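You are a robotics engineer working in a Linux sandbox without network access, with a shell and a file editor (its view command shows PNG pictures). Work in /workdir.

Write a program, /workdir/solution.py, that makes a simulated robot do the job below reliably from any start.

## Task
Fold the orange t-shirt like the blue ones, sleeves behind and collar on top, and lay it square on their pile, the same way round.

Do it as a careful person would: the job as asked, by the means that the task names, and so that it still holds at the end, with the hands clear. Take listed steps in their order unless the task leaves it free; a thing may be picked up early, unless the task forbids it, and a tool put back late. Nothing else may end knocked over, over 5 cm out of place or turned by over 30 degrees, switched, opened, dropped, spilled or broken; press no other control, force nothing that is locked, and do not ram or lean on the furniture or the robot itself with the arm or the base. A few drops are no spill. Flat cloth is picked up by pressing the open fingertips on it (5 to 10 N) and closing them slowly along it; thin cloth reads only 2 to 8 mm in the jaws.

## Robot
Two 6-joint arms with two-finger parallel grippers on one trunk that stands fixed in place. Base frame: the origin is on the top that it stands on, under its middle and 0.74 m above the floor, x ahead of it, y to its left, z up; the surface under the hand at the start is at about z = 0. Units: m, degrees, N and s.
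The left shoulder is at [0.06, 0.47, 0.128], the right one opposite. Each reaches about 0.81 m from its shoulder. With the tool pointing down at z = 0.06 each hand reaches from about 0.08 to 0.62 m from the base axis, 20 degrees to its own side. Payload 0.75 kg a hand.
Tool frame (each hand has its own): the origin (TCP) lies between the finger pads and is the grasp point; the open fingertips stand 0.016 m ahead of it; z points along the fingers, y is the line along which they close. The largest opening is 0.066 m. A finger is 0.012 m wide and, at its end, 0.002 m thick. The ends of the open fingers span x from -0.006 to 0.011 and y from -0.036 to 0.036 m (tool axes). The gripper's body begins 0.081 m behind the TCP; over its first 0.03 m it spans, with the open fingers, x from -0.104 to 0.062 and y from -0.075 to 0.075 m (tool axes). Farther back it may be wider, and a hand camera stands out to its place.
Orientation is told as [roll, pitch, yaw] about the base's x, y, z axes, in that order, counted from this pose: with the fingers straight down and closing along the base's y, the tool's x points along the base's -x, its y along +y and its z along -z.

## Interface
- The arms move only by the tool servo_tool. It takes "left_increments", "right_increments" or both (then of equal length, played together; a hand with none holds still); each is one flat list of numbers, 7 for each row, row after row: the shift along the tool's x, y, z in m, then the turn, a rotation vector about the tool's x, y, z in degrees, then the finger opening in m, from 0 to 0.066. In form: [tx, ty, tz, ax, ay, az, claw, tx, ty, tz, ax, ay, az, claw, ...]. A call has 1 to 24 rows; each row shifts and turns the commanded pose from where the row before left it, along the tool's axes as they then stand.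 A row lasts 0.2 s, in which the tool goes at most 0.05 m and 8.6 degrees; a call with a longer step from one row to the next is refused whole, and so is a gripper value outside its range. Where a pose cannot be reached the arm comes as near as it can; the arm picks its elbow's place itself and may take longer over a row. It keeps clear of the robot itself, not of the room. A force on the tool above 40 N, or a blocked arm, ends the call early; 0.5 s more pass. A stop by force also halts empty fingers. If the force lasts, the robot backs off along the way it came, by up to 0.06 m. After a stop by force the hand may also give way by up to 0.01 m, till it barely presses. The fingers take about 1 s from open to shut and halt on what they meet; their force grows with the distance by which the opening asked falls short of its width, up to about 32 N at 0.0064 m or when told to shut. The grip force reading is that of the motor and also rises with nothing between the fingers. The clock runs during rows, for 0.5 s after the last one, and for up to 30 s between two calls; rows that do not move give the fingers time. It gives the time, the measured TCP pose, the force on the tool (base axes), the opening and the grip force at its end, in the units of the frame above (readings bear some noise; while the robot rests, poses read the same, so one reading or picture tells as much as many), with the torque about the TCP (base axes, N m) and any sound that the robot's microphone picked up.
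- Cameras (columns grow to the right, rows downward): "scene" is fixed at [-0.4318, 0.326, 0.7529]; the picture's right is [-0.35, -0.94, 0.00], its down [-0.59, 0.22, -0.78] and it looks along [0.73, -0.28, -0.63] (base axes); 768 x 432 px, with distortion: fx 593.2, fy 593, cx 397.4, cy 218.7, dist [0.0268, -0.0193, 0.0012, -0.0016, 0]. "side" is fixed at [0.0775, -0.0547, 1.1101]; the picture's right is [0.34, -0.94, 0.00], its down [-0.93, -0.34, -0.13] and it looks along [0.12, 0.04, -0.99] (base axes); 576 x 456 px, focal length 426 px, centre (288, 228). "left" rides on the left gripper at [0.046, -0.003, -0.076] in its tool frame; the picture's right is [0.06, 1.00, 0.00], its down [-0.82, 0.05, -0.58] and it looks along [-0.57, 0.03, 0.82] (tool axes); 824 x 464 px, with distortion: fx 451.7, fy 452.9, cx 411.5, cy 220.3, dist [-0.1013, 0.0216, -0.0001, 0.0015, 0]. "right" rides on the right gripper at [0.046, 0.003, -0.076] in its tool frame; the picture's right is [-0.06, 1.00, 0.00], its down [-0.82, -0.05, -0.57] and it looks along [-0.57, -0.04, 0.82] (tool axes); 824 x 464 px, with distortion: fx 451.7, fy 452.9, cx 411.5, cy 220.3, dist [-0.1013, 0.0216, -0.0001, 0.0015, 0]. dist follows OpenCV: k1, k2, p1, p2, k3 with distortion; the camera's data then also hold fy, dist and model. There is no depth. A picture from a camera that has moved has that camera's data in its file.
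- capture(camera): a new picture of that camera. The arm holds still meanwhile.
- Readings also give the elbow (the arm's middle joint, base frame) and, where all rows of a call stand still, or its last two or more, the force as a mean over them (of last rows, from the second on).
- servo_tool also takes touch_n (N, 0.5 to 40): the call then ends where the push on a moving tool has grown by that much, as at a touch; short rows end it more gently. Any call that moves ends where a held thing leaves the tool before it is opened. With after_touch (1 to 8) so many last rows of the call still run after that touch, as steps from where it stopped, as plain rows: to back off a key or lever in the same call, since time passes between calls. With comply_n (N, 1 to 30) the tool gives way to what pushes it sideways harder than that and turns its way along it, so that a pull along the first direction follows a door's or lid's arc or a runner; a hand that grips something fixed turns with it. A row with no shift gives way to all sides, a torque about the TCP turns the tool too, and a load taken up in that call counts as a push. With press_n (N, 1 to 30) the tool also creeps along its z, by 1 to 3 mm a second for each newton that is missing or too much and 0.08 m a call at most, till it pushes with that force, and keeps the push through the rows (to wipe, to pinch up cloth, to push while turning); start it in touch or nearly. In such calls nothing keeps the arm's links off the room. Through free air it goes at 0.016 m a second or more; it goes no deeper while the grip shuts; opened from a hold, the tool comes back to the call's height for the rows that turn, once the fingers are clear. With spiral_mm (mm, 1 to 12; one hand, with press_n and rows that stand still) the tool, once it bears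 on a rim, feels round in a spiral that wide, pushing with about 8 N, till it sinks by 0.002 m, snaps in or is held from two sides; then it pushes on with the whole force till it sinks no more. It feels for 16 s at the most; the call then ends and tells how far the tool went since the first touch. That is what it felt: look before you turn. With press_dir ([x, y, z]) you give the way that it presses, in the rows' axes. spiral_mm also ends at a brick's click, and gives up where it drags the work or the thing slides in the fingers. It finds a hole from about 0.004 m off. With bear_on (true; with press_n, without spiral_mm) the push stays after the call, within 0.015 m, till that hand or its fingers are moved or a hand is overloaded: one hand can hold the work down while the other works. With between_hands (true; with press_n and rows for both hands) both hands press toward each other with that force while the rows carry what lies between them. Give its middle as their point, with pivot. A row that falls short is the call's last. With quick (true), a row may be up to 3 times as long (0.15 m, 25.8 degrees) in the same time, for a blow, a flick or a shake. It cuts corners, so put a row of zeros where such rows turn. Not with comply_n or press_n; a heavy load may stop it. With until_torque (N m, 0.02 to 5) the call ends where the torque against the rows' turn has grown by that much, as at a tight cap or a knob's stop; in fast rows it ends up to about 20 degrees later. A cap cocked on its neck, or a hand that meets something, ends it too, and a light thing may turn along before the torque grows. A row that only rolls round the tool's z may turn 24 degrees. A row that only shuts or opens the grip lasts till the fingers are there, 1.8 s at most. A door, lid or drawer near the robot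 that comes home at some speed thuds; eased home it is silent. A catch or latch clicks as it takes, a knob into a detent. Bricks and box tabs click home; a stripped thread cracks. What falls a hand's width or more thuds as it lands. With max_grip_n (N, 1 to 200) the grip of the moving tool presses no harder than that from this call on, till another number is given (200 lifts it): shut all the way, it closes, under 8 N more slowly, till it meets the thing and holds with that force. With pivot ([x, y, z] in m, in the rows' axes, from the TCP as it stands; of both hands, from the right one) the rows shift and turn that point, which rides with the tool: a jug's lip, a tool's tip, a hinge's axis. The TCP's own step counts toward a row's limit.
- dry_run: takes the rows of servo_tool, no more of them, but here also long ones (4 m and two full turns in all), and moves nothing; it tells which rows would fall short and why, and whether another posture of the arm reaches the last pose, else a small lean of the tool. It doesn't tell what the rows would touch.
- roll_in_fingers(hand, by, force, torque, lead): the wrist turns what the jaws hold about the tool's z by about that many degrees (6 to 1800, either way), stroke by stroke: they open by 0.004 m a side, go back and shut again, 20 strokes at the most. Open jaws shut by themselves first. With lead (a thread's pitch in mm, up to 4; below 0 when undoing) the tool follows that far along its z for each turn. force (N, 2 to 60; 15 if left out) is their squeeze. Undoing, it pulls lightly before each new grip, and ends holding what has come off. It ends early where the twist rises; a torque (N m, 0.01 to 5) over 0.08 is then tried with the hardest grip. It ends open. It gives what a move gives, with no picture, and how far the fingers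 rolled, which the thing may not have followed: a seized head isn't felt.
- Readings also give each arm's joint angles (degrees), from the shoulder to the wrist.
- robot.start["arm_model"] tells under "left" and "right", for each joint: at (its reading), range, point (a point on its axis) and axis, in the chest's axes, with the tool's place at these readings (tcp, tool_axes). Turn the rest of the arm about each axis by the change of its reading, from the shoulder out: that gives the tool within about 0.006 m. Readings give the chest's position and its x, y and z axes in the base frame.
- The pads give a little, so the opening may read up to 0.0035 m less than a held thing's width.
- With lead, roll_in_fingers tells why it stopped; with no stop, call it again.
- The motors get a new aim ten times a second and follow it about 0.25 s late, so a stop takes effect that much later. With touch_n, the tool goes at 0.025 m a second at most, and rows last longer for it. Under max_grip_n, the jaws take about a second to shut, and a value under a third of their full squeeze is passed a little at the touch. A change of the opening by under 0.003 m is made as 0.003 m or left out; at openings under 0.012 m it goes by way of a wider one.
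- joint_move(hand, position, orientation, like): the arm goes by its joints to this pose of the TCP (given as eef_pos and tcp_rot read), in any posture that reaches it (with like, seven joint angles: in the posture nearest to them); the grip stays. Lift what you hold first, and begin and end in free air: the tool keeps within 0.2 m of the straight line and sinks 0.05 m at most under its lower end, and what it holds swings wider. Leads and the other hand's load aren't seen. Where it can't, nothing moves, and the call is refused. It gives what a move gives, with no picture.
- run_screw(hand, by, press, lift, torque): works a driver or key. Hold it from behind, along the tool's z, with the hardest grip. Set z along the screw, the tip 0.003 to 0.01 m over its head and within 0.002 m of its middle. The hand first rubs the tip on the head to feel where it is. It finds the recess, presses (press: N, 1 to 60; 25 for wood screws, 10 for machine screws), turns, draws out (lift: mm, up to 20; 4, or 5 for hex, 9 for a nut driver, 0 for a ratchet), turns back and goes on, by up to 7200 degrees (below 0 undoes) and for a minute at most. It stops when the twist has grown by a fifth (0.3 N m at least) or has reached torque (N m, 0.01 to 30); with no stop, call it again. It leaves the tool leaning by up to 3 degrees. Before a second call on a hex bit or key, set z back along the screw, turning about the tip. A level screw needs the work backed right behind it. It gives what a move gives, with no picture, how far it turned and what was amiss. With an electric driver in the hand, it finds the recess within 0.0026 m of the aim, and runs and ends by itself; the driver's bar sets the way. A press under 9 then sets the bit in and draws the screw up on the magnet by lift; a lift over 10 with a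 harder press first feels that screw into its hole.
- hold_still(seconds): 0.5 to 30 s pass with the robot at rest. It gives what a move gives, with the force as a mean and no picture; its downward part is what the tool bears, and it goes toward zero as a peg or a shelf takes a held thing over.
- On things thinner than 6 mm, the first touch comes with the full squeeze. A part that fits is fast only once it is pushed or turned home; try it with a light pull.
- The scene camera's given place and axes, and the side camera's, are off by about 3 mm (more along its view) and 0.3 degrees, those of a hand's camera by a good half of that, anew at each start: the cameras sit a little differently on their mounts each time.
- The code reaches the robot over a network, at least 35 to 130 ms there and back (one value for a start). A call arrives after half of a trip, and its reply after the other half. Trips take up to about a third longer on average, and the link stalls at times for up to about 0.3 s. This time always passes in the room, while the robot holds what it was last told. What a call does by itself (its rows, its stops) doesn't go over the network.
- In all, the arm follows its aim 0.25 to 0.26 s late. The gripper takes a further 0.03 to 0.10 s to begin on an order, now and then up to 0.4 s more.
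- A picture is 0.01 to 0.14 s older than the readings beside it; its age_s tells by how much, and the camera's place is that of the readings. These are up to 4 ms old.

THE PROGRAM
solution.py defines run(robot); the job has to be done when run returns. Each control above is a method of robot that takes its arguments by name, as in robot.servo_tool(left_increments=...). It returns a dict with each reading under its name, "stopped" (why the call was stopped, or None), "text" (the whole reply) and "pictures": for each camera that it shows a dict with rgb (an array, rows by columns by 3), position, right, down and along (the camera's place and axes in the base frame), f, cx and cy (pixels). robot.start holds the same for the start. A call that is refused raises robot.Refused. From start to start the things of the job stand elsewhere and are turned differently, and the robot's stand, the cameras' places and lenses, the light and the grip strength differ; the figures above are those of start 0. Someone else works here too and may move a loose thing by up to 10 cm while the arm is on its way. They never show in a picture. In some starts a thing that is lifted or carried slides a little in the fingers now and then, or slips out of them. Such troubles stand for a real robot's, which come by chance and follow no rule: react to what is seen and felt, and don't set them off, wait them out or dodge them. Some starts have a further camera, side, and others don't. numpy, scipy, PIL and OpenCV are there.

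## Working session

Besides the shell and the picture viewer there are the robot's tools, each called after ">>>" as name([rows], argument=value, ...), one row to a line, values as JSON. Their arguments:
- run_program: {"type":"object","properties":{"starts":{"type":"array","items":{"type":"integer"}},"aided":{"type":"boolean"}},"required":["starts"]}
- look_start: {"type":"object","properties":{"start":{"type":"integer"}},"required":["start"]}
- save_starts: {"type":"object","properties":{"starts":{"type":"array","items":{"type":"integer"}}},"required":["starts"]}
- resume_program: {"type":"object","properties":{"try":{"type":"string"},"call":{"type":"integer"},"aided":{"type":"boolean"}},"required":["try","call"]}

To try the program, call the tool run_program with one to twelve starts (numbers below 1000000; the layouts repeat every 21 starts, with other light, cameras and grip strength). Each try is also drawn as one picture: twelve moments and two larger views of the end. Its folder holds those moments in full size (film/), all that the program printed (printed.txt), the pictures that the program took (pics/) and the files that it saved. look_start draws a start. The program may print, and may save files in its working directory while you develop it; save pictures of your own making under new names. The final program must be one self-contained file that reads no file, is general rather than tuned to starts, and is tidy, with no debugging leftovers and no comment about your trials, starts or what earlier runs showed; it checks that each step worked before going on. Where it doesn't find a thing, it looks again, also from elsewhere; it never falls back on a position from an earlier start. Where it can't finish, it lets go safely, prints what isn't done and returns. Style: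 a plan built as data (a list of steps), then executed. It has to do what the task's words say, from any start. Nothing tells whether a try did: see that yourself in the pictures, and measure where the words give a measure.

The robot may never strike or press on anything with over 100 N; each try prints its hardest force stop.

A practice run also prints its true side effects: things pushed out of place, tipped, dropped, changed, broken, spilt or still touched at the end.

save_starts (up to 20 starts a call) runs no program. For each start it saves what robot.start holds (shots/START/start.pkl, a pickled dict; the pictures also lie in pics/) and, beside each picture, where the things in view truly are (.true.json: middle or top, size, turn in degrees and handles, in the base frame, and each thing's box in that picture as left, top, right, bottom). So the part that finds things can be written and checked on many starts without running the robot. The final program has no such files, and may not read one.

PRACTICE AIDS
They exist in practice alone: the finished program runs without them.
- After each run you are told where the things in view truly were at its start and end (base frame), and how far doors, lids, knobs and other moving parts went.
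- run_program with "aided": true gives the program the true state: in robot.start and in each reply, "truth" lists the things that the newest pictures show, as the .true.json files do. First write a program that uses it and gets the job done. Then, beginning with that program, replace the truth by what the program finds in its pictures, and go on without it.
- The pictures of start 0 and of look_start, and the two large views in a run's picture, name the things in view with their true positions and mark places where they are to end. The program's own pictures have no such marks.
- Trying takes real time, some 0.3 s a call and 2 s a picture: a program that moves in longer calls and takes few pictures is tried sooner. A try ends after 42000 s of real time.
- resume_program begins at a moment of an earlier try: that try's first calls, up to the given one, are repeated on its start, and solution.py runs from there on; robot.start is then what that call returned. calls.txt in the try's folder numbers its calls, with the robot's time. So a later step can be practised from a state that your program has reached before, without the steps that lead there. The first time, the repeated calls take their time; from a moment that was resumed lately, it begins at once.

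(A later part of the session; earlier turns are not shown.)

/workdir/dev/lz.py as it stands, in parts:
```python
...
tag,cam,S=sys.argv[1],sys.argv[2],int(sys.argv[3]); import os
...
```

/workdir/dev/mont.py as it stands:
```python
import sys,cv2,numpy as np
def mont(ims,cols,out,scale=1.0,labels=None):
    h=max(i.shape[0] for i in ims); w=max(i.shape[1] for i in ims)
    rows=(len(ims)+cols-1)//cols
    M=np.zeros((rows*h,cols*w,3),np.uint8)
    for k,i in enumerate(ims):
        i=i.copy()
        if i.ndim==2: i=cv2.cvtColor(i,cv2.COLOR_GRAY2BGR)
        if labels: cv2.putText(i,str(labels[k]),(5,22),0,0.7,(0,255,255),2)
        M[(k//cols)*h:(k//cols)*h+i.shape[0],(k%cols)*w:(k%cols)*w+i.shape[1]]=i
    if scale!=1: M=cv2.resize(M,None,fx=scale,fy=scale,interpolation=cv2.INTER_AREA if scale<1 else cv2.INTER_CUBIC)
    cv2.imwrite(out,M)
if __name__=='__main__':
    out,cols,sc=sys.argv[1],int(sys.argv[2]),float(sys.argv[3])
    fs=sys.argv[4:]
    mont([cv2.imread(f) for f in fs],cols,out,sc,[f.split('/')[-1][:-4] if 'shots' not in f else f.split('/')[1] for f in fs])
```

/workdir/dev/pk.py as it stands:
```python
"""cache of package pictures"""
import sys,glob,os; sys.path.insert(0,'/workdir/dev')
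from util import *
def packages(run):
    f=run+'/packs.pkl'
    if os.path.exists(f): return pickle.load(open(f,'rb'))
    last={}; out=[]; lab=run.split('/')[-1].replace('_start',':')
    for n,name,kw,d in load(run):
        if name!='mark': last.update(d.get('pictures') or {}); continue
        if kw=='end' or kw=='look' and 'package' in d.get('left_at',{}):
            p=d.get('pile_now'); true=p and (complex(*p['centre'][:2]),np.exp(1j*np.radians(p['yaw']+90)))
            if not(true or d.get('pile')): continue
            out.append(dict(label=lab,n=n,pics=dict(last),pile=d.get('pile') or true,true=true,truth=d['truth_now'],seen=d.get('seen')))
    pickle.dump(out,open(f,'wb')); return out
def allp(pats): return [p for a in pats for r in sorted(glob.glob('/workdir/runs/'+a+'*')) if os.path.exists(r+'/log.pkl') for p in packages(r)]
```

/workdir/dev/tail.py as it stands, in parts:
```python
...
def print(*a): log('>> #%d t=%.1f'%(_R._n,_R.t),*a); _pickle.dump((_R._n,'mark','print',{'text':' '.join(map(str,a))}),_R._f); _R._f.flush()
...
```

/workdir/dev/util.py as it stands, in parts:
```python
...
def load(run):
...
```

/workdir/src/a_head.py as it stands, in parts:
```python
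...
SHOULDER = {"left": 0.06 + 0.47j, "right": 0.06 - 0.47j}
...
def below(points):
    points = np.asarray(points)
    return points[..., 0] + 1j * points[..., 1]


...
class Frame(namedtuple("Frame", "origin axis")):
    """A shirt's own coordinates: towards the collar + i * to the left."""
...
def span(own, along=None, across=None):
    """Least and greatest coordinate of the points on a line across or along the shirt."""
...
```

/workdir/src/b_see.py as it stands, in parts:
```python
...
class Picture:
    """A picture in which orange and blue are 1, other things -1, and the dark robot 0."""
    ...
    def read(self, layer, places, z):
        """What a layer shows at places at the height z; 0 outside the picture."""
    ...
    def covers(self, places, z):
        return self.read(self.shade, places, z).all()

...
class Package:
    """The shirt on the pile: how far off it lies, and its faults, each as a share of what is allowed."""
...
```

View /workdir/view/a.png

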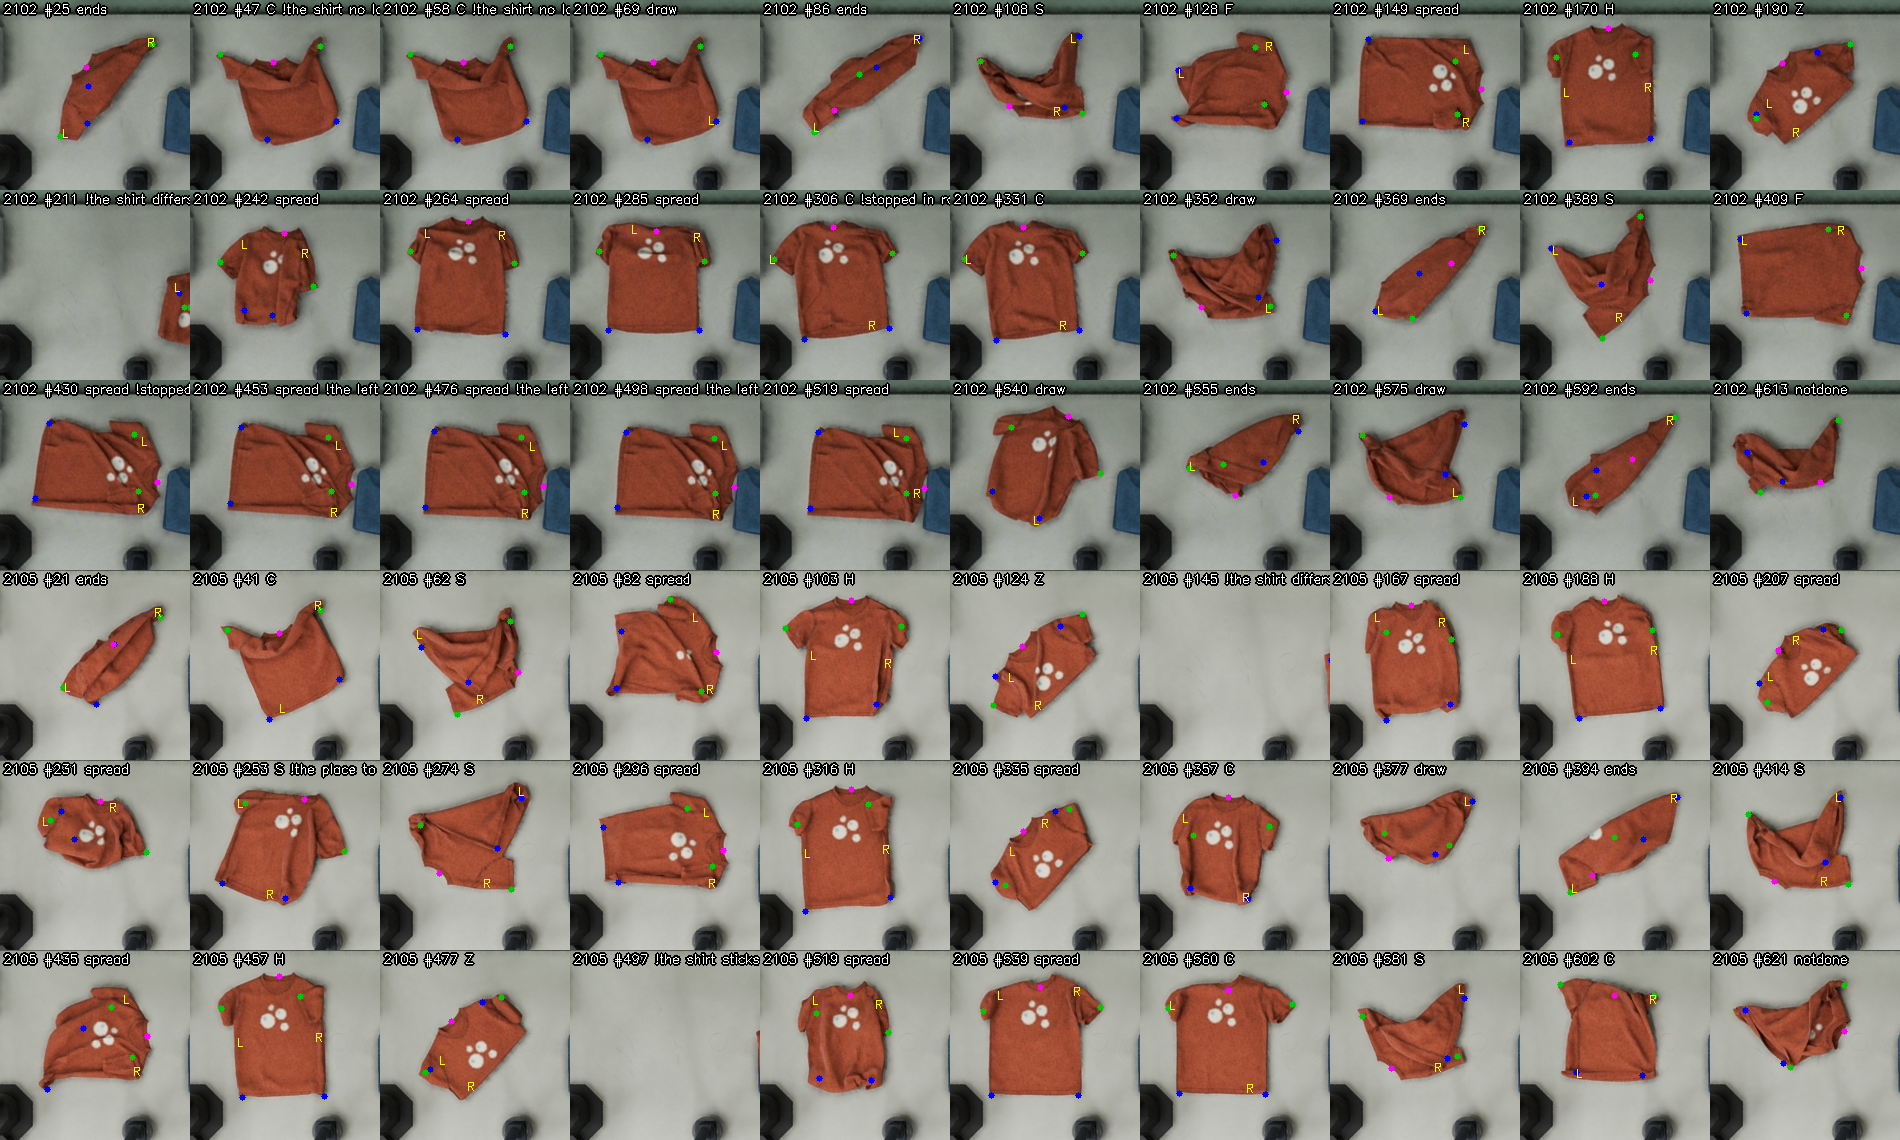

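View /workdir/view/c.png

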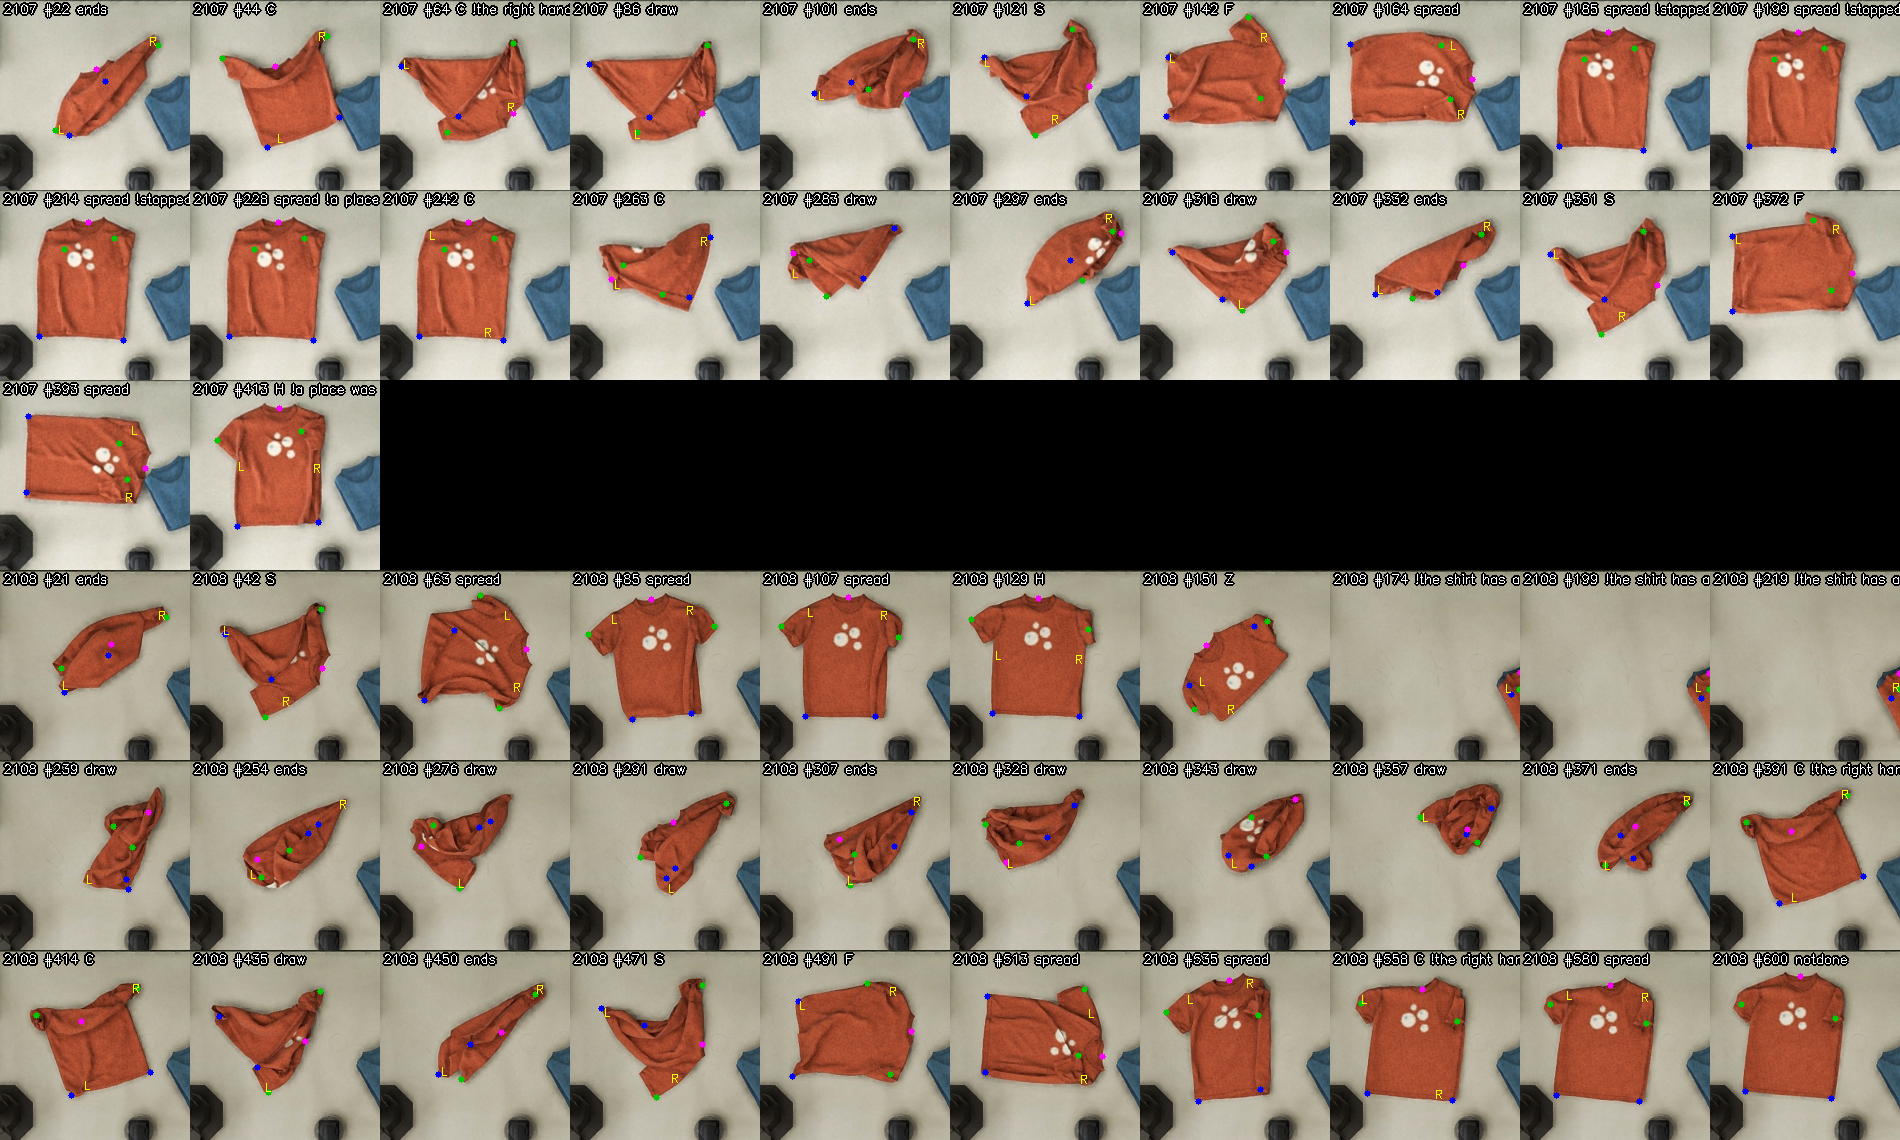

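View /workdir/view/d.png

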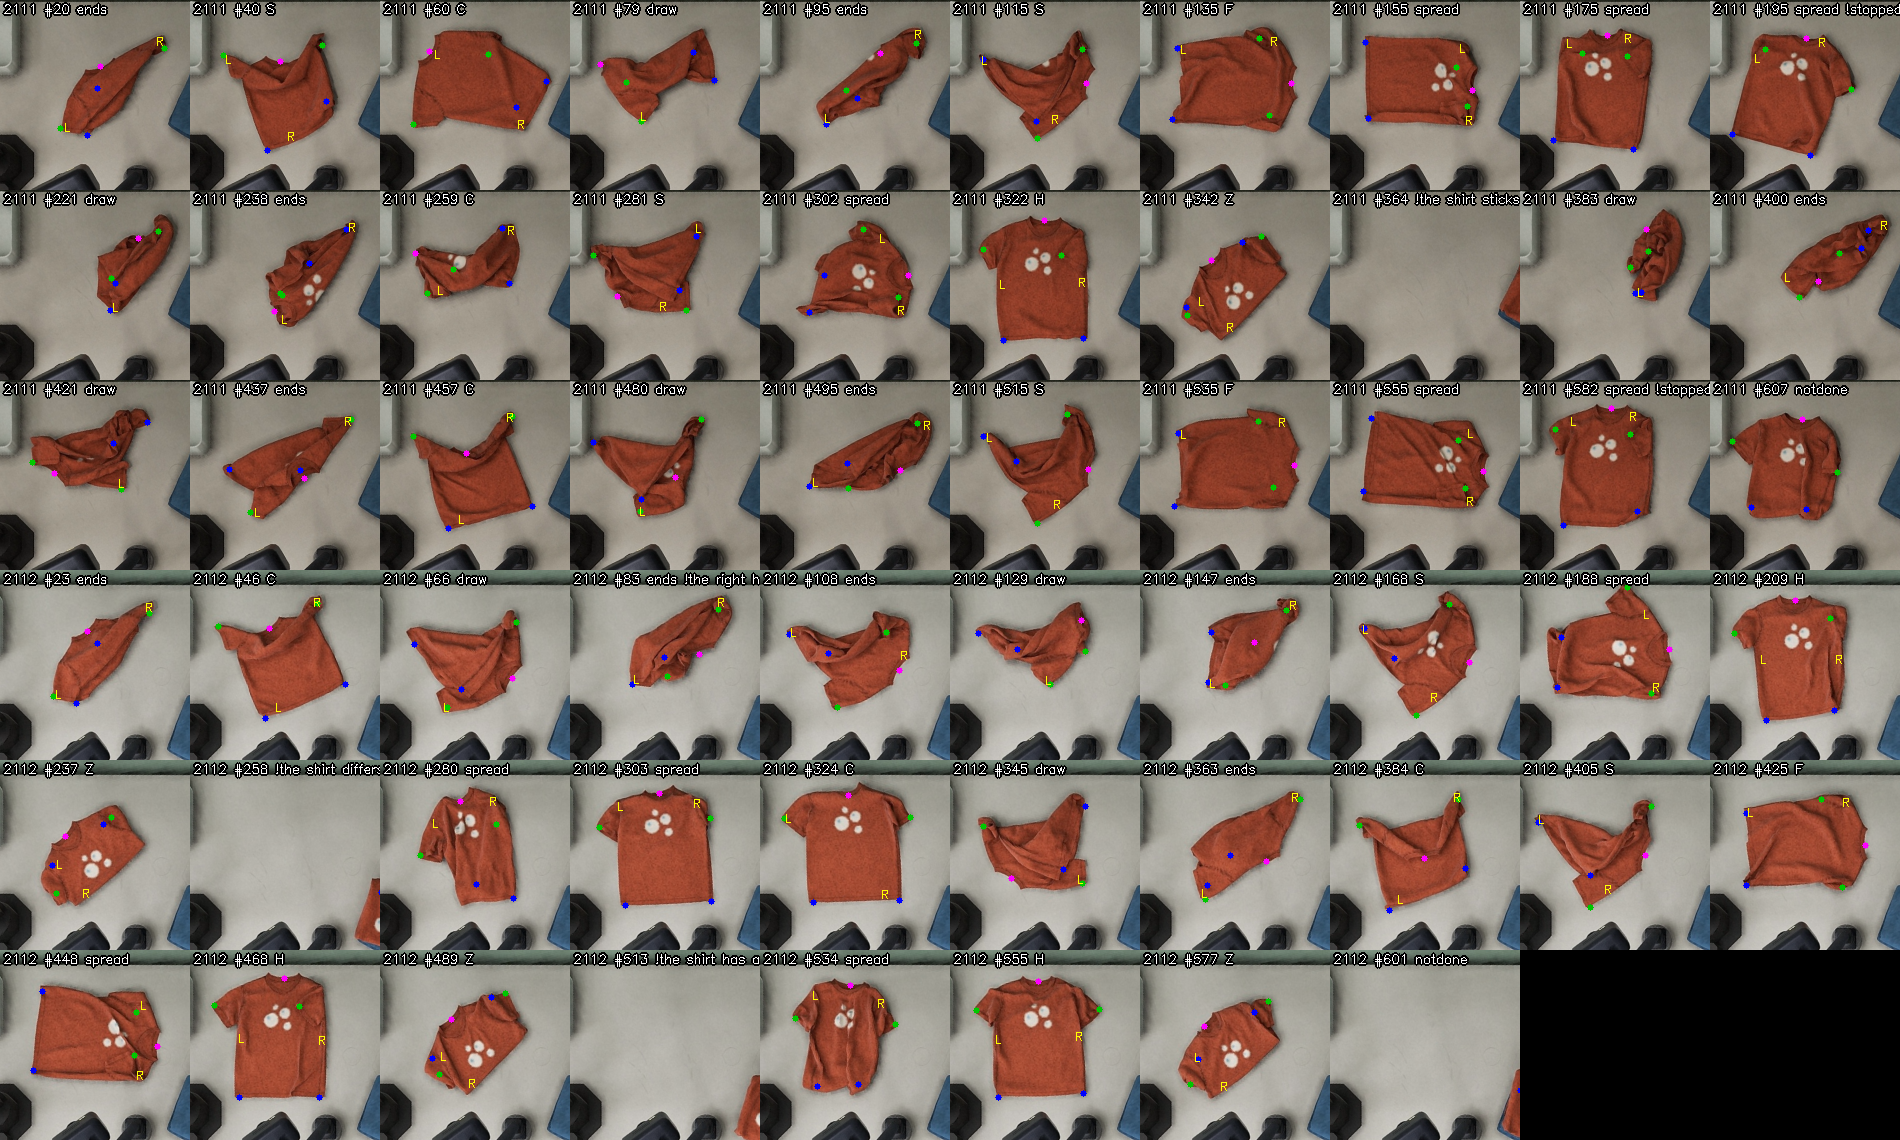

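```bash
cd /workdir; for s in 2100 2101 2102 2104 2107 2108 2112 2119; do echo "== $s"; grep -B9 'holds no cloth' runs/072_start$s/log.txt | grep -E 'press|lost|shift|holds' | cut -c1-150 | sed 's/    //' ; done | head -120
```

```text
== 2100
shift (-12-12j) agree 0.98
shift (30+0j) agree 0.70
press #53 t=66.7 left [0.122 0.18  0.001] [ 0.  0. 50.] err [ 1. -1.  7.] F [0.7, 0.2, 12.4] op 0.0348 0.1
press #53 t=66.7 right [0.501 0.042 0.007] [ 30. -26. -40.] err [-0. -3. 13.] F [3.3, 9.5, 11.0] op 0.0357 3.1
press #58 t=71.3 right [0.501 0.043 0.006] [ 30. -26. -41.] err [-1. -2. 14.] F [-1.9, -0.1, 9.1] op 0.0 32.1
lost #61 t=75.1 left [0.119 0.188 0.013] [-2.  0. 50.] err [-2.  6. -2.] F [1.6, -0.2, -5.7] op 0.0022 32.5
lost #61 t=75.1 right [0.496 0.04  0.008] [ 29. -26. -41.] err [ -5.  -5. -13.] F [-6.2, -9.4, -2.3] op 0.0 32.1
>> #61 t=75.1   the right hand holds no cloth
shift (-12-10j) agree 0.98
shift (26+0j) agree 0.79
press #76 t=91.1 left [0.128 0.181 0.001] [-0.  0. 48.] err [1. 0. 8.] F [0.5, 2.8, 11.9] op 0.0343 0.0
press #76 t=91.1 right [0.492 0.042 0.006] [ 28. -26. -41.] err [-0. -3. 15.] F [-5.8, -4.9, 11.7] op 0.0354 1.9
press #80 t=94.8 right [0.492 0.042 0.006] [ 28. -26. -41.] err [-0. -2.  7.] F [2.0, 6.3, 8.0] op 0.0003 30.9
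lost #83 t=98.4 left [0.125 0.188 0.012] [-2. -0. 48.] err [-2.  7. -4.] F [0.2, 0.9, -6.0] op 0.0032 33.1
lost #83 t=98.4 right [0.487 0.04  0.005] [ 27. -26. -41.] err [ -6.  -4. -15.] F [-0.7, -0.1, -3.9] op 0.0009 32.8
>> #83 t=98.4   the right hand holds no cloth
shift (-8-6j) agree 0.97
shift (20-2j) agree 0.75
press #287 t=378.7 left [0.267 0.269 0.003] [-0.  0. -4.] err [-0.  1.  8.] F [-1.9, 1.2, 16.2] op 0.0348 0.0
press #287 t=378.7 right [0.534 0.029 0.005] [ 32. -20. -28.] err [-1. -1. 14.] F [4.9, 7.9, 10.5] op 0.0354 2.0
press #292 t=387.7 right [0.533 0.029 0.005] [ 32. -20. -28.] err [-1. -2. 13.] F [5.6, 9.5, 9.7] op 0.0001 32.8
lost #295 t=391.8 left [0.261 0.275 0.016] [-2.  0. -4.] err [-6.  7. -2.] F [1.7, -1.4, -4.7] op 0.0046 6.1
lost #295 t=391.8 right [0.528 0.026 0.006] [ 30. -20. -29.] err [ -6.  -5. -16.] F [-4.6, -6.6, -3.5] op 0.0003 32.8
>> #295 t=391.8   the right hand holds no cloth
== 2101
press #175 t=241.4 left [ 0.131 -0.153  0.051] [30.  4.  8.] err [ 0. -1.  8.] F [-0.3, -3.3, 7.8] op 0.0317 0.0
press #175 t=241.4 right [ 0.163 -0.264  0.047] [23. 20. 38.] err [2. 0. 6.] F [1.4, 0.1, 7.7] op 0.031 0.3
press #184 t=251.7 right [ 0.162 -0.265  0.045] [23. 20. 38.] err [ 1. -0.  7.] F [1.1, 1.7, 5.6] op 0.0 25.7
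lost #187 t=254.9 left [ 0.13  -0.147  0.055] [27.  4.  8.] err [ -1.   6. -12.] F [0.3, -1.2, -3.2] op 0.0018 33.6
lost #187 t=254.9 right [ 0.157 -0.269  0.058] [22. 20. 37.] err [-5. -4. -1.] F [-1.7, 1.1, -5.9] op 0.0 25.6
>> #187 t=254.9   the right hand holds no cloth
== 2102
shift -10j agree 0.93
shift -14j agree 0.96
press #464 t=625.5 left [ 0.407 -0.051  0.007] [12.  7. 35.] err [ 3. -1. 16.] F [7.7, -11.7, 11.8] op 0.036 0.0
press #464 t=625.5 right [ 0.173 -0.024  0.007] [ -0.   0. -81.] err [ 4. -5.  9.] F [0.4, -1.2, 14.6] op 0.0344 0.1
press #468 t=629.8 left [ 0.402 -0.05   0.005] [11.  7. 35.] err [-3. -1. 10.] F [8.7, -14.6, 11.2] op 0.0 26.1
lost #471 t=633.9 left [ 0.401 -0.045  0.019] [10.  7. 35.] err [-4.  5. -1.] F [-12.3, 20.0, -0.8] op 0.0 25.5
lost #471 t=633.9 right [ 0.17  -0.032  0.011] [ -3.   0. -81.] err [  1. -13. -11.] F [1.3, 1.0, -3.0] op 0.0047 21.2
>> #471 t=633.9   the left hand holds no cloth
shift (-4-10j) agree 0.92
shift -16j agree 0.95
press #486 t=647.8 left [ 0.403 -0.064  0.007] [15. 10. 33.] err [ 3.  1. 15.] F [8.2, -13.4, 10.0] op 0.0347 0.1
press #486 t=647.8 right [ 0.168 -0.033  0.007] [ -1.   0. -83.] err [ 4. -7.  4.] F [1.9, 2.7, 7.7] op 0.0347 0.0
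press #490 t=656.0 left [ 0.397 -0.067  0.005] [15. 10. 33.] err [-2. -3. 18.] F [-0.9, 0.2, 10.0] op 0.0 25.7
lost #493 t=659.5 left [ 0.394 -0.061  0.017] [13. 10. 34.] err [-5.  3. -3.] F [-10.9, 18.1, -1.9] op 0.0 20.9
lost #493 t=659.5 right [ 0.166 -0.039  0.012] [ -3.   0. -84.] err [  2. -13. -10.] F [1.2, -1.6, -3.5] op 0.0059 5.5
>> #493 t=659.5   the left hand holds no cloth
shift (-6-12j) agree 0.94
shift (-2-16j) agree 0.95
press #508 t=673.5 left [ 0.402 -0.076  0.007] [17. 10. 32.] err [ 2. -0. 13.] F [3.7, -6.5, 9.0] op 0.0344 0.0
press #508 t=673.5 right [ 0.163 -0.038  0.007] [ -1.   0. -85.] err [ 4. -6.  6.] F [1.4, 3.4, 11.4] op 0.0344 0.3
press #511 t=680.8 left [ 0.395 -0.075  0.005] [16. 10. 33.] err [-4. -0.  6.] F [8.5, -16.3, 7.7] op 0.0 25.9
lost #514 t=684.6 left [ 0.396 -0.07   0.02 ] [15. 10. 33.] err [-3.  5. -1.] F [-11.3, 20.2, -1.1] op 0.0 25.5
lost #514 t=684.6 right [ 0.161 -0.044  0.011] [ -3.   0. -85.] err [  2. -13. -11.] F [1.2, -0.1, -4.2] op 0.0059 5.4
>> #514 t=684.6   the left hand holds no cloth
== 2104
shift (-6-12j) agree 0.98
shift (16+6j) agree 0.67
press #52 t=64.6 left [0.132 0.169 0.004] [ 0. -0. 50.] err [ 1. -0.  8.] F [0.3, 0.2, 10.8] op 0.0342 0.0
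press #52 t=64.6 right [0.482 0.049 0.005] [ 26. -21. -42.] err [-3.  2. 16.] F [-7.4, -6.9, 9.5] op 0.0362 0.6
press #57 t=69.3 left [0.131 0.17  0.003] [ 0. -0. 50.] err [-0.  0.  7.] F [-0.6, -1.2, 11.3] op 0.0 20.5
lost #60 t=73.5 left [0.129 0.179 0.014] [-2.  0. 50.] err [-2. 10. -5.] F [-0.5, 0.7, -6.5] op 0.0 21.9
lost #60 t=73.5 right [0.482 0.042 0.014] [ 24. -21. -42.] err [-3. -4. -5.] F [-6.8, -9.6, -1.2] op 0.0022 27.8
>> #60 t=73.5   the left hand holds no cloth
== 2107
shift (-4-4j) agree 0.96
shift (-4+10j) agree 0.93
press #74 t=95.5 left [0.406 0.385 0.003] [  0.  -0. -99.] err [ 2.  1. 10.] F [0.3, -1.0, 12.5] op 0.0344 0.0
press #74 t=95.5 right [0.256 0.044 0.004] [-0.  0. -1.] err [ 1. -3. 11.] F [1.6, 4.3, 9.8] op 0.0353 0.0
press #78 t=103.3 right [0.256 0.042 0.005] [-1. -0. -1.] err [ 1. -4.  6.] F [3.1, 7.5, 7.9] op 0.0 26.0
lost #81 t=111.6 left [0.398 0.386 0.014] [  -2.    0. -100.] err [-6.  3. -4.] F [0.1, 0.5, -3.6] op 0.0045 4.1
lost #81 t=111.6 right [0.254 0.038 0.012] [-2. -0. -1.] err [-1. -8. -8.] F [-3.6, -8.6, -2.8] op 0.0 25.7
>> #81 t=111.6   the right hand holds no cloth
== 2108
press #185 t=254.1 left [ 0.222 -0.143  0.047] [30.  5.  9.] err [ 3.  1. 15.] F [-0.1, 3.3, 9.7] op 0.0301 0.1
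press #185 t=254.1 right [ 0.273 -0.249  0.046] [11. 28. 66.] err [-0.  0.  8.] F [0.7, -2.4, 10.9] op 0.0306 0.9
press #191 t=263.7 left [ 0.218 -0.142  0.045] [29.  6.  9.] err [-1.  1. 12.] F [0.7, 0.2, 8.1] op 0.0002 0.0
lost #194 t=271.5 left [ 0.215 -0.137  0.047] [27.  5.  9.] err [ -4.   6. -12.] F [-2.0, 5.3, -3.1] op 0.0 0.1
lost #194 t=271.5 right [ 0.268 -0.251  0.059] [10. 28. 66.] err [-6. -2. -1.] F [1.1, 0.1, -3.7] op 0.0024 4.8
>> #194 t=271.5   the left hand holds no cloth
shift (4+6j) agree 0.98
shift (26-18j) agree 0.71
press #401 t=570.9 left [0.16  0.193 0.002] [ 0.  0. 45.] err [-0. -2.  8.] F [-1.7, 2.3, 16.7] op 0.0345 1.2
press #401 t=570.9 right [ 0.538 -0.004  0.004] [ 28. -24. -37.] err [ 1. -4. 12.] F [3.1, 6.3, 10.9] op 0.0354 1.6
press #406 t=579.9 right [ 0.537 -0.003  0.002] [ 28. -24. -37.] err [ 1. -3. 13.] F [-3.5, -2.9, 9.7] op 0.0 26.0
lost #409 t=583.5 left [0.159 0.2   0.014] [-2.  0. 45.] err [-2.  6. -3.] F [0.7, -1.7, -4.3] op 0.0026 7.4
lost #409 t=583.5 right [ 0.532 -0.005  0.003] [ 26. -24. -37.] err [ -5.  -4. -14.] F [-5.2, -5.7, -3.2] op 0.0 28.3
>> #409 t=583.5   the right hand holds no cloth
shift -2j agree 0.95
shift (14-6j) agree 0.97
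press #567 t=804.0 left [0.46  0.361 0.003] [   0.    0. -112.] err [ 1.  1. 11.] F [0.7, 0.0, 15.0] op 0.0352 1.3
press #567 t=804.0 right [ 0.145  0.098 -0.001] [  4.  -4. -45.] err [-2. -1.  6.] F [1.1, 11.9, 8.6] op 0.0345 0.1
press #572 t=808.6 right [ 0.145  0.099 -0.003] [  4.  -4. -45.] err [-1. -0.  9.] F [0.6, 4.2, 9.2] op 0.0 25.7
lost #575 t=816.3 left [0.452 0.363 0.013] [  -2.    0. -112.] err [-7.  3. -5.] F [1.6, 0.7, -4.5] op 0.0031 33.0
lost #575 t=816.3 right [0.147 0.094 0.007] [  2.  -4. -45.] err [ 1. -5. -6.] F [-1.3, -12.4, -1.3] op 0.0 0.1
>> #575 t=816.3   the right hand holds no cloth
== 2112
press #93 t=114.5 left [0.259 0.241 0.001] [-0.  0.  1.] err [1. 2. 7.] F [-1.7, 3.8, 11.7] op 0.0348 0.0
press #93 t=114.5 right [ 0.545 -0.055  0.009] [ 20. -31. -55.] err [-4. -3. 10.] F [-9.3, -7.8, 9.3] op 0.0365 3.3
press #97 t=118.2 right [ 0.546 -0.053  0.009] [ 20. -31. -55.] err [-3. -1. 12.] F [-3.6, -1.9, 11.6] op 0.0005 19.9
lost #103 t=129.1 left [0.416 0.349 0.021] [ -1.   0. -58.] err [-7. -1.  1.] F [-8.2, 2.3, 0.3] op 0.0035 20.8
lost #103 t=129.1 right [0.482 0.039 0.023] [ 26.  -0. -95.] err [-3. -1.  3.] F [-0.4, 1.5, 3.7] op 0.0008 18.5
>> #103 t=129.1   the right hand holds no cloth
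== 2119
shift (-2+0j) agree 0.98
shift (12+4j) agree 0.79
press #52 t=72.7 left [0.178 0.215 0.003] [ 1.  0. 34.] err [ 1. -2. 11.] F [-0.7, 0.6, 19.2] op 0.0344 0.2
press #52 t=72.7 right [0.531 0.033 0.007] [ 31. -19. -28.] err [-1.  1. 17.] F [1.1, 4.3, 10.5] op 0.0351 0.4
press #56 t=77.0 right [0.531 0.029 0.007] [ 31. -19. -27.] err [-1. -2. 12.] F [3.9, 6.7, 12.0] op 0.0 21.2
lost #59 t=80.6 left [0.174 0.224 0.017] [-2.  0. 34.] err [-3.  7. -1.] F [-0.7, -0.1, -5.5] op 0.0022 24.5
lost #59 t=80.6 right [0.527 0.028 0.013] [ 29. -19. -28.] err [-5. -4. -9.] F [-10.1, -11.8, -1.7] op 0.0 21.7
>> #59 t=80.6   the right hand holds no cloth
```

```bash
cd /workdir/dev; cat > t36.py <<'EOF'
"""every pinch: posture, press, result"""
from util import *
import glob
sys.path.insert(0,'/workdir'); import solution as S
import re
rows=[]
for r in sum([sorted(glob.glob('/workdir/runs/'+a+'*')) for a in sys.argv[1:]],[]):
    L=load(r); step=''; txt=open(r+'/log.txt').read()
    for i,(n,name,kw,d) in enumerate(L):
        if name=='mark' and kw=='print' and not d['text'].startswith(' '): step=d['text']; att=0
        if name=='mark' and kw=='grips':
            att+=1
            nxt=[x for x in L[i+1:i+8] if x[1]=='servo_tool']
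            k=2 if att>1 else 1
            if len(nxt)<=k: continue
            for h,g in d['grips'].items():
                m=re.search(r'press #%d t=\S+ %s \[(.*?)\] \[(.*?)\] err \[(.*?)\] F \[(.*?)\]'%(n,h),txt)
                p=np.array(m[1].split(),float); a=np.array(m[2].split(),float); e=np.array(m[3].split(),float); F=np.array(m[4].split(','),float)
                rows.append(dict(run=r.split('start')[1],n=n,step=step,att=att,h=h,p=p,a=a,e=e,F=F,op=nxt[k][3][h+'_opening'],op0=nxt[k-1][3][h+'_opening'],reach=abs(S.below(p)-S.SHOULDER[h]),g=g))
pickle.dump(rows,open('/tmp/pinches.pkl','wb'))
print(len(rows))
R=[x for x in rows if x['att']==1 and x['g'][6]==0]
for lo,hi in((0,.3),(.3,.4),(.4,.5),(.5,.6),(.6,.65),(.65,.9)):
    for ok in(1,0):
        X=[x for x in R if lo<x['reach']<=hi and (x['op']>.0009)==ok]
        if X: print(lo,hi,'ok' if ok else 'MISS',len(X),'err',np.percentile([x['e'][2] for x in X],[10,50,90]),'F',np.percentile([x['F'][2] for x in X],[10,50,90]),'z',np.percentile([x['p'][2]*1e3 for x in X],[10,50,90]))
for x in rows:
    if x['op']<=.0009 or x['att']>1: print(x['run'],x['n'],x['step'][:14],x['att'],x['h'][0],x['p'],x['a'],x['e'],x['F'],x['op0'],x['op'])
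EOF
python3 t36.py 072
```

```text
486
0 0.3 ok 72 err [ 5.  8. 10.] F [ 9.32 15.25 20.69] z [1.  2.  4.9]
0.3 0.4 ok 85 err [ 6.  9. 11.] F [ 8.9 11.9 15.9] z [0. 2. 4.]
0.3 0.4 MISS 3 err [7.2 8.  8.8] F [ 9.68 10.8  12.72] z [1.2 2.  3.6]
0.4 0.5 ok 72 err [ 8.  9. 12.] F [ 8.43 10.25 12.68] z [0. 3. 6.]
0.5 0.6 ok 69 err [ 6.8 11.  14. ] F [ 8.1 10.3 11.9] z [-1.   3.   6.2]
0.5 0.6 MISS 2 err [ 6.5  8.5 10.5] F [8.72 9.2  9.68] z [-0.5  1.5  3.5]
0.6 0.65 ok 72 err [ 9. 13. 16.] F [ 8.1   9.45 11.98] z [0.  4.  7.9]
0.6 0.65 MISS 6 err [ 9.5 12.  15.5] F [ 8.5   9.15 10.9 ] z [5. 7. 8.]
0.65 0.9 ok 59 err [11.8 16.  20. ] F [ 7.9  9.5 10.8] z [ 0.6  7.  12. ]
0.65 0.9 MISS 5 err [12.4 14.  16.2] F [10.5  10.9  11.42] z [4.4 6.  7. ]
2100 53 open it by hem 1 r [0.501 0.042 0.007] [ 30. -26. -40.] [-0. -3. 13.] [ 3.3  9.5 11. ] 0.0 0.0
2100 58 open it by hem 2 r [0.501 0.043 0.006] [ 30. -26. -41.] [-1. -2. 14.] [-1.9 -0.1  9.1] 0.0 0.0
2100 76 open it by hem 1 r [0.492 0.042 0.006] [ 28. -26. -41.] [-0. -3. 15.] [-5.8 -4.9 11.7] 0.0004 0.0003
2100 80 open it by hem 2 r [0.492 0.042 0.006] [ 28. -26. -41.] [-0. -2.  7.] [2.  6.3 8. ] 0.0009 0.0009
2100 287 open it by hem 1 r [0.534 0.029 0.005] [ 32. -20. -28.] [-1. -1. 14.] [ 4.9  7.9 10.5] 0.0001 0.0001
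2100 292 open it by hem 2 r [0.533 0.029 0.005] [ 32. -20. -28.] [-1. -2. 13.] [5.6 9.5 9.7] 0.0003 0.0003
2101 175 take it back o 1 r [ 0.163 -0.264  0.047] [23. 20. 38.] [2. 0. 6.] [1.4 0.1 7.7] 0.0 0.0
2101 184 take it back o 2 r [ 0.162 -0.265  0.045] [23. 20. 38.] [ 1. -0.  7.] [1.1 1.7 5.6] 0.0 0.0
2102 219 take it back o 1 r [ 0.282 -0.258  0.052] [24. 19. 36.] [1. 1. 9.] [ 1.  -1.4 11. ] 0.0 0.0
2102 228 take it back o 2 r [ 0.281 -0.258  0.049] [24. 19. 36.] [0. 0. 9.] [ 0.4 -0.9 11.7] 0.0022 0.0019
2102 317 open it by hem 1 l [0.402 0.431 0.001] [   0.   -0. -103.] [0. 0. 9.] [-0.7 -0.2 13.2] 0.0 0.0
2102 324 open it by hem 2 l [ 0.401  0.431 -0.   ] [  -0.   -0. -103.] [-0. -0.  9.] [-1.5 -0.9 13.3] 0.035 0.035
2102 440 spread it face 1 l [ 0.418 -0.035  0.007] [10.  7. 34.] [1. 1. 9.] [ 10.5 -14.4   8.6] 0.0 0.0
2102 444 spread it face 2 l [ 0.417 -0.038  0.005] [11.  7. 34.] [ 1. -2. 14.] [  8.4 -13.7  10.9] 0.0019 0.0006
2102 464 spread it face 1 l [ 0.407 -0.051  0.007] [12.  7. 35.] [ 3. -1. 16.] [  7.7 -11.7  11.8] 0.0 0.0
2102 468 spread it face 2 l [ 0.402 -0.05   0.005] [11.  7. 35.] [-3. -1. 10.] [  8.7 -14.6  11.2] 0.0 0.0
2102 486 spread it face 1 l [ 0.403 -0.064  0.007] [15. 10. 33.] [ 3.  1. 15.] [  8.2 -13.4  10. ] 0.0 0.0
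2102 490 spread it face 2 l [ 0.397 -0.067  0.005] [15. 10. 33.] [-2. -3. 18.] [-0.9  0.2 10. ] 0.0 0.0
2102 508 spread it face 1 l [ 0.402 -0.076  0.007] [17. 10. 32.] [ 2. -0. 13.] [ 3.7 -6.5  9. ] 0.0 0.0
2102 511 spread it face 2 l [ 0.395 -0.075  0.005] [16. 10. 33.] [-4. -0.  6.] [  8.5 -16.3   7.7] 0.0 0.0
2104 52 open it by hem 1 l [0.132 0.169 0.004] [ 0. -0. 50.] [ 1. -0.  8.] [ 0.3  0.2 10.8] 0.0 0.0
2104 57 open it by hem 2 l [0.131 0.17  0.003] [ 0. -0. 50.] [-0.  0.  7.] [-0.6 -1.2 11.3] 0.0 0.0
2107 74 open it by hem 1 r [0.256 0.044 0.004] [-0.  0. -1.] [ 1. -3. 11.] [1.6 4.3 9.8] 0.0 0.0
2107 78 open it by hem 2 r [0.256 0.042 0.005] [-1. -0. -1.] [ 1. -4.  6.] [3.1 7.5 7.9] 0.0011 0.0
2108 185 take it back o 1 l [ 0.222 -0.143  0.047] [30.  5.  9.] [ 3.  1. 15.] [-0.1  3.3  9.7] 0.0009 0.0004
2108 191 take it back o 2 l [ 0.218 -0.142  0.045] [29.  6.  9.] [-1.  1. 12.] [0.7 0.2 8.1] 0.0 0.0
2108 401 open it by hem 1 r [ 0.538 -0.004  0.004] [ 28. -24. -37.] [ 1. -4. 12.] [ 3.1  6.3 10.9] 0.0 0.0
2108 406 open it by hem 2 r [ 0.537 -0.003  0.002] [ 28. -24. -37.] [ 1. -3. 13.] [-3.5 -2.9  9.7] 0.0 0.0
2108 567 open it by hem 1 r [ 0.145  0.098 -0.001] [  4.  -4. -45.] [-2. -1.  6.] [ 1.1 11.9  8.6] 0.0 0.0
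2108 572 open it by hem 2 r [ 0.145  0.099 -0.003] [  4.  -4. -45.] [-1. -0.  9.] [0.6 4.2 9.2] 0.0 0.0
2111 565 spread it face 1 l [0.44  0.001 0.003] [15. 10. 34.] [-1. -1. 11.] [ 3.7 -6.6  8.4] 0.0 0.0
2111 570 spread it face 2 l [0.44  0.001 0.002] [15. 11. 34.] [-1. -1. 10.] [ 4.7 -7.7  9.1] 0.0041 0.0038
2112 93 open it by its 1 r [ 0.545 -0.055  0.009] [ 20. -31. -55.] [-4. -3. 10.] [-9.3 -7.8  9.3] 0.0005 0.0005
2112 97 open it by its 2 r [ 0.546 -0.053  0.009] [ 20. -31. -55.] [-3. -1. 12.] [-3.6 -1.9 11.6] 0.001 0.001
2112 219 fold the hem b 1 l [0.326 0.288 0.002] [  0.  -0. -57.] [0. 1. 7.] [ 1.1 -0.6  9.4] 0.0 0.0
2112 225 fold the hem b 2 l [0.326 0.288 0.   ] [ -0.  -0. -57.] [-0.  1.  6.] [-1.2  1.2 10.8] 0.0045 0.004
2119 52 open it by hem 1 r [0.531 0.033 0.007] [ 31. -19. -28.] [-1.  1. 17.] [ 1.1  4.3 10.5] 0.0 0.0
2119 56 open it by hem 2 r [0.531 0.029 0.007] [ 31. -19. -27.] [-1. -2. 12.] [ 3.9  6.7 12. ] 0.0 0.0
```

```bash
cd /workdir/dev; cat > t37.py <<'EOF'
from pk import *
import re
sys.path.insert(0,'/workdir'); import solution as S
rows=[]
for r in sum([sorted(glob.glob('/workdir/runs/'+a+'*')) for a in sys.argv[1:]],[]):
    if not os.path.exists(r+'/log.pkl'): continue
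    txt=open(r+'/log.txt').read(); P=packages(r)
    for m in re.finditer(r'>> #(\d+) t=\S+ lay it on the pile',txt):
        n0=int(m[1]); part=txt[m.end():]; part=part[:part.find(' look ')]
        p=[q for q in P if q['n']>n0][:1]
        if not p or p[0]['n']-n0>45: continue
        p=p[0]; pile=S.Frame(*p['pile']); pic=S.Picture(p['pics']['side'])
        if not pic.covers(pile(1.15*S.PILE_OUTLINE),.05): continue
        sh=[complex(x)/1000 for x in re.findall(r'shift (\S+)',part)]
        pk=S.Package(pic,pile)
        if pk.offset is None or len(sh)<2: continue
        own=pk.places; A=np.median([S.span(own,across=b) for b in(-.06,-.045,.045,.06)],0); B=np.median([S.span(own,along=a) for a in(-.08,-.04,0,.04)],0)
        ac=np.arange(-.2,.1,.002); far=ac[np.argmax(abs(pile(-.027+.0765+1j*ac)-S.SHOULDER['left'])<.8)]; share=np.interp(far,[-.1,-.03],[1,0])
        T=p['true'] and S.Frame(*p['true']); e=T.own(pile.origin) if T else 0
        hold=re.findall(r'hold #\d+ t=\S+ (\w+) \[(.*?)\] \[(.*?)\] err \[(.*?)\]',part)[-2:]
        H=[pile.own(S.below(np.array(h[1].split(),float))) for h in hold]
        rows.append((p['label'],share,sh[-2]/pile.axis,sh[-1]/pile.axis,e,A,B,H))
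        f=lambda z:'(%3.0f %3.0f)'%(z.real*1e3,z.imag*1e3)
        print('%-11s share %.2f shiftL %s R %s pileerr %s | a %4.0f %4.0f mid %3.0f len %3.0f | b %4.0f %4.0f w %3.0f | hands %s %s'%(p['label'],share,f(rows[-1][2]),f(rows[-1][3]),f(e),*(A*1e3),A.mean()*1e3,np.ptp(A)*1e3,*(B*1e3),np.ptp(B)*1e3,*map(f,H)))
pickle.dump(rows,open('/tmp/z.pkl','wb'))
EOF
python3 t37.py 061 06[2-9] 072; python3 lz.py laid side 260 070 >/dev/null 2>&1; cat t25.py | head -20
```

```text
061:105     share 0.34 shiftL (  6 -11) R (  1  -6) pileerr ( 12  -5) | a -106  119 mid   7 len 225 | b -100  101 w 201 | hands ( 43  74) (-99  74)
061:110     share 0.06 shiftL ( -2   0) R ( -4  -2) pileerr ( -4   2) | a -116  110 mid  -3 len 226 | b  -86   98 w 184 | hands ( 48  77) (-101  74)
061:112     share 1.00 shiftL ( -2   1) R (  1   6) pileerr (-11  -1) | a -111  116 mid   3 len 227 | b -101   97 w 198 | hands ( 54  77) (-94  74)
061:117     share 0.86 shiftL (  1   3) R ( -4   9) pileerr ( -5  -3) | a -106  109 mid   2 len 215 | b -100  104 w 204 | hands ( 45  73) (-90  76)
061:121     share 1.00 shiftL ( -1  -2) R (  1  -5) pileerr ( -4  -2) | a -114  118 mid   2 len 232 | b -100  100 w 200 | hands ( 48  80) (-97  74)
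061:124     share 0.09 shiftL ( -2   7) R ( -6   8) pileerr ( -4   6) | a -115  111 mid  -2 len 226 | b -105  110 w 215 | hands ( 50  78) (-98  73)
061:125     share 0.40 shiftL ( -3   7) R ( -2   0) pileerr ( -5  -3) | a -137  116 mid -10 len 253 | b  -99  136 w 235 | hands ( 46  76) (-99  74)
068:124     share 0.09 shiftL (  2   1) R ( -4   7) pileerr ( -5   6) | a -107  110 mid   2 len 217 | b -107   91 w 198 | hands ( 47  80) (-96  73)
072:2100    share 0.51 shiftL ( -1  -4) R (  0   0) pileerr ( -0  -1) | a -106  125 mid  10 len 231 | b -112  109 w 221 | hands ( 44  76) (-93  72)
072:2101    share 1.00 shiftL ( -1  -4) R (  4 -17) pileerr ( -1  -3) | a -122  106 mid  -8 len 228 | b  -93  112 w 205 | hands ( 34  83) (-93  77)
072:2101    share 1.00 shiftL ( -2  -1) R (  5 -12) pileerr ( -1  -3) | a -121  116 mid  -2 len 237 | b  -96  113 w 209 | hands ( 35  83) (-87  78)
072:2101    share 1.00 shiftL (  1  -4) R (  4 -16) pileerr ( -1  -3) | a -120  117 mid  -1 len 237 | b -109   95 w 204 | hands ( 31  71) (-93  64)
072:2102    share 1.00 shiftL ( -1 -10) R (  5 -11) pileerr (  0  -1) | a -116  113 mid  -1 len 229 | b -101  108 w 209 | hands ( 42  70) (-96  71)
072:2104    share 0.97 shiftL (  3  -1) R ( -2  -1) pileerr ( -2  -5) | a -107  114 mid   4 len 221 | b -101  104 w 205 | hands ( 53  75) (-92  76)
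072:2105    share 0.00 shiftL (  0   2) R ( -6   0) pileerr ( -2  -4) | a -105  103 mid  -1 len 208 | b  -96   97 w 193 | hands ( 52  80) (-96  73)
072:2105    share 0.00 shiftL (  0   4) R ( -8   0) pileerr ( -2  -4) | a -101  117 mid   8 len 218 | b  -92   90 w 182 | hands ( 54  78) (-104  70)
072:2108    share 1.00 shiftL (  5   2) R (  3 -20) pileerr ( -5  -4) | a -148   92 mid -28 len 240 | b  -97  105 w 202 | hands ( 38  82) (-106  74)
072:2111    share 0.31 shiftL ( -7   1) R ( -5  -4) pileerr ( -3 -10) | a -103  111 mid   4 len 214 | b -101   92 w 193 | hands ( 56  74) (-96  74)
072:2112    share 0.89 shiftL ( -3   1) R ( -2  -1) pileerr ( -2  -1) | a  -98  119 mid  11 len 217 | b -110  106 w 216 | hands ( 54  76) (-89  75)
072:2112    share 0.89 shiftL ( -2  -1) R ( -3   1) pileerr ( -4  -1) | a -135  114 mid -10 len 249 | b -118  101 w 219 | hands ( 38  66) (-101  72)
072:2112    share 0.89 shiftL ( -4   0) R ( -4   0) pileerr ( -4  -1) | a -103  123 mid  10 len 226 | b -118   89 w 207 | hands ( 50  63) (-91  64)
072:2118    share 0.06 shiftL ( -1   2) R (  1  -2) pileerr ( -2  -5) | a -107  115 mid   4 len 222 | b  -94   95 w 189 | hands ( 54  76) (-95  73)
072:2119    share 0.00 shiftL ( -5   5) R (-11   5) pileerr ( -6   2) | a -112  109 mid  -1 len 221 | b  -95   93 w 188 | hands ( 39  77) (-101  73)
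from pk import *
sys.path.insert(0,'/workdir'); import solution as S
for p in allp(sys.argv[1:]):
    k=S.Package(S.Picture(p['pics']['side']),S.Frame(*p['pile']))
    print('%-8s %.2f'%(p['label'],max(k.faults.values())),k.offset and np.round(k.offset*1000),' '.join('%s %.2f'%(k.split()[-1][:6],v) for k,v in k.faults.items()))
```

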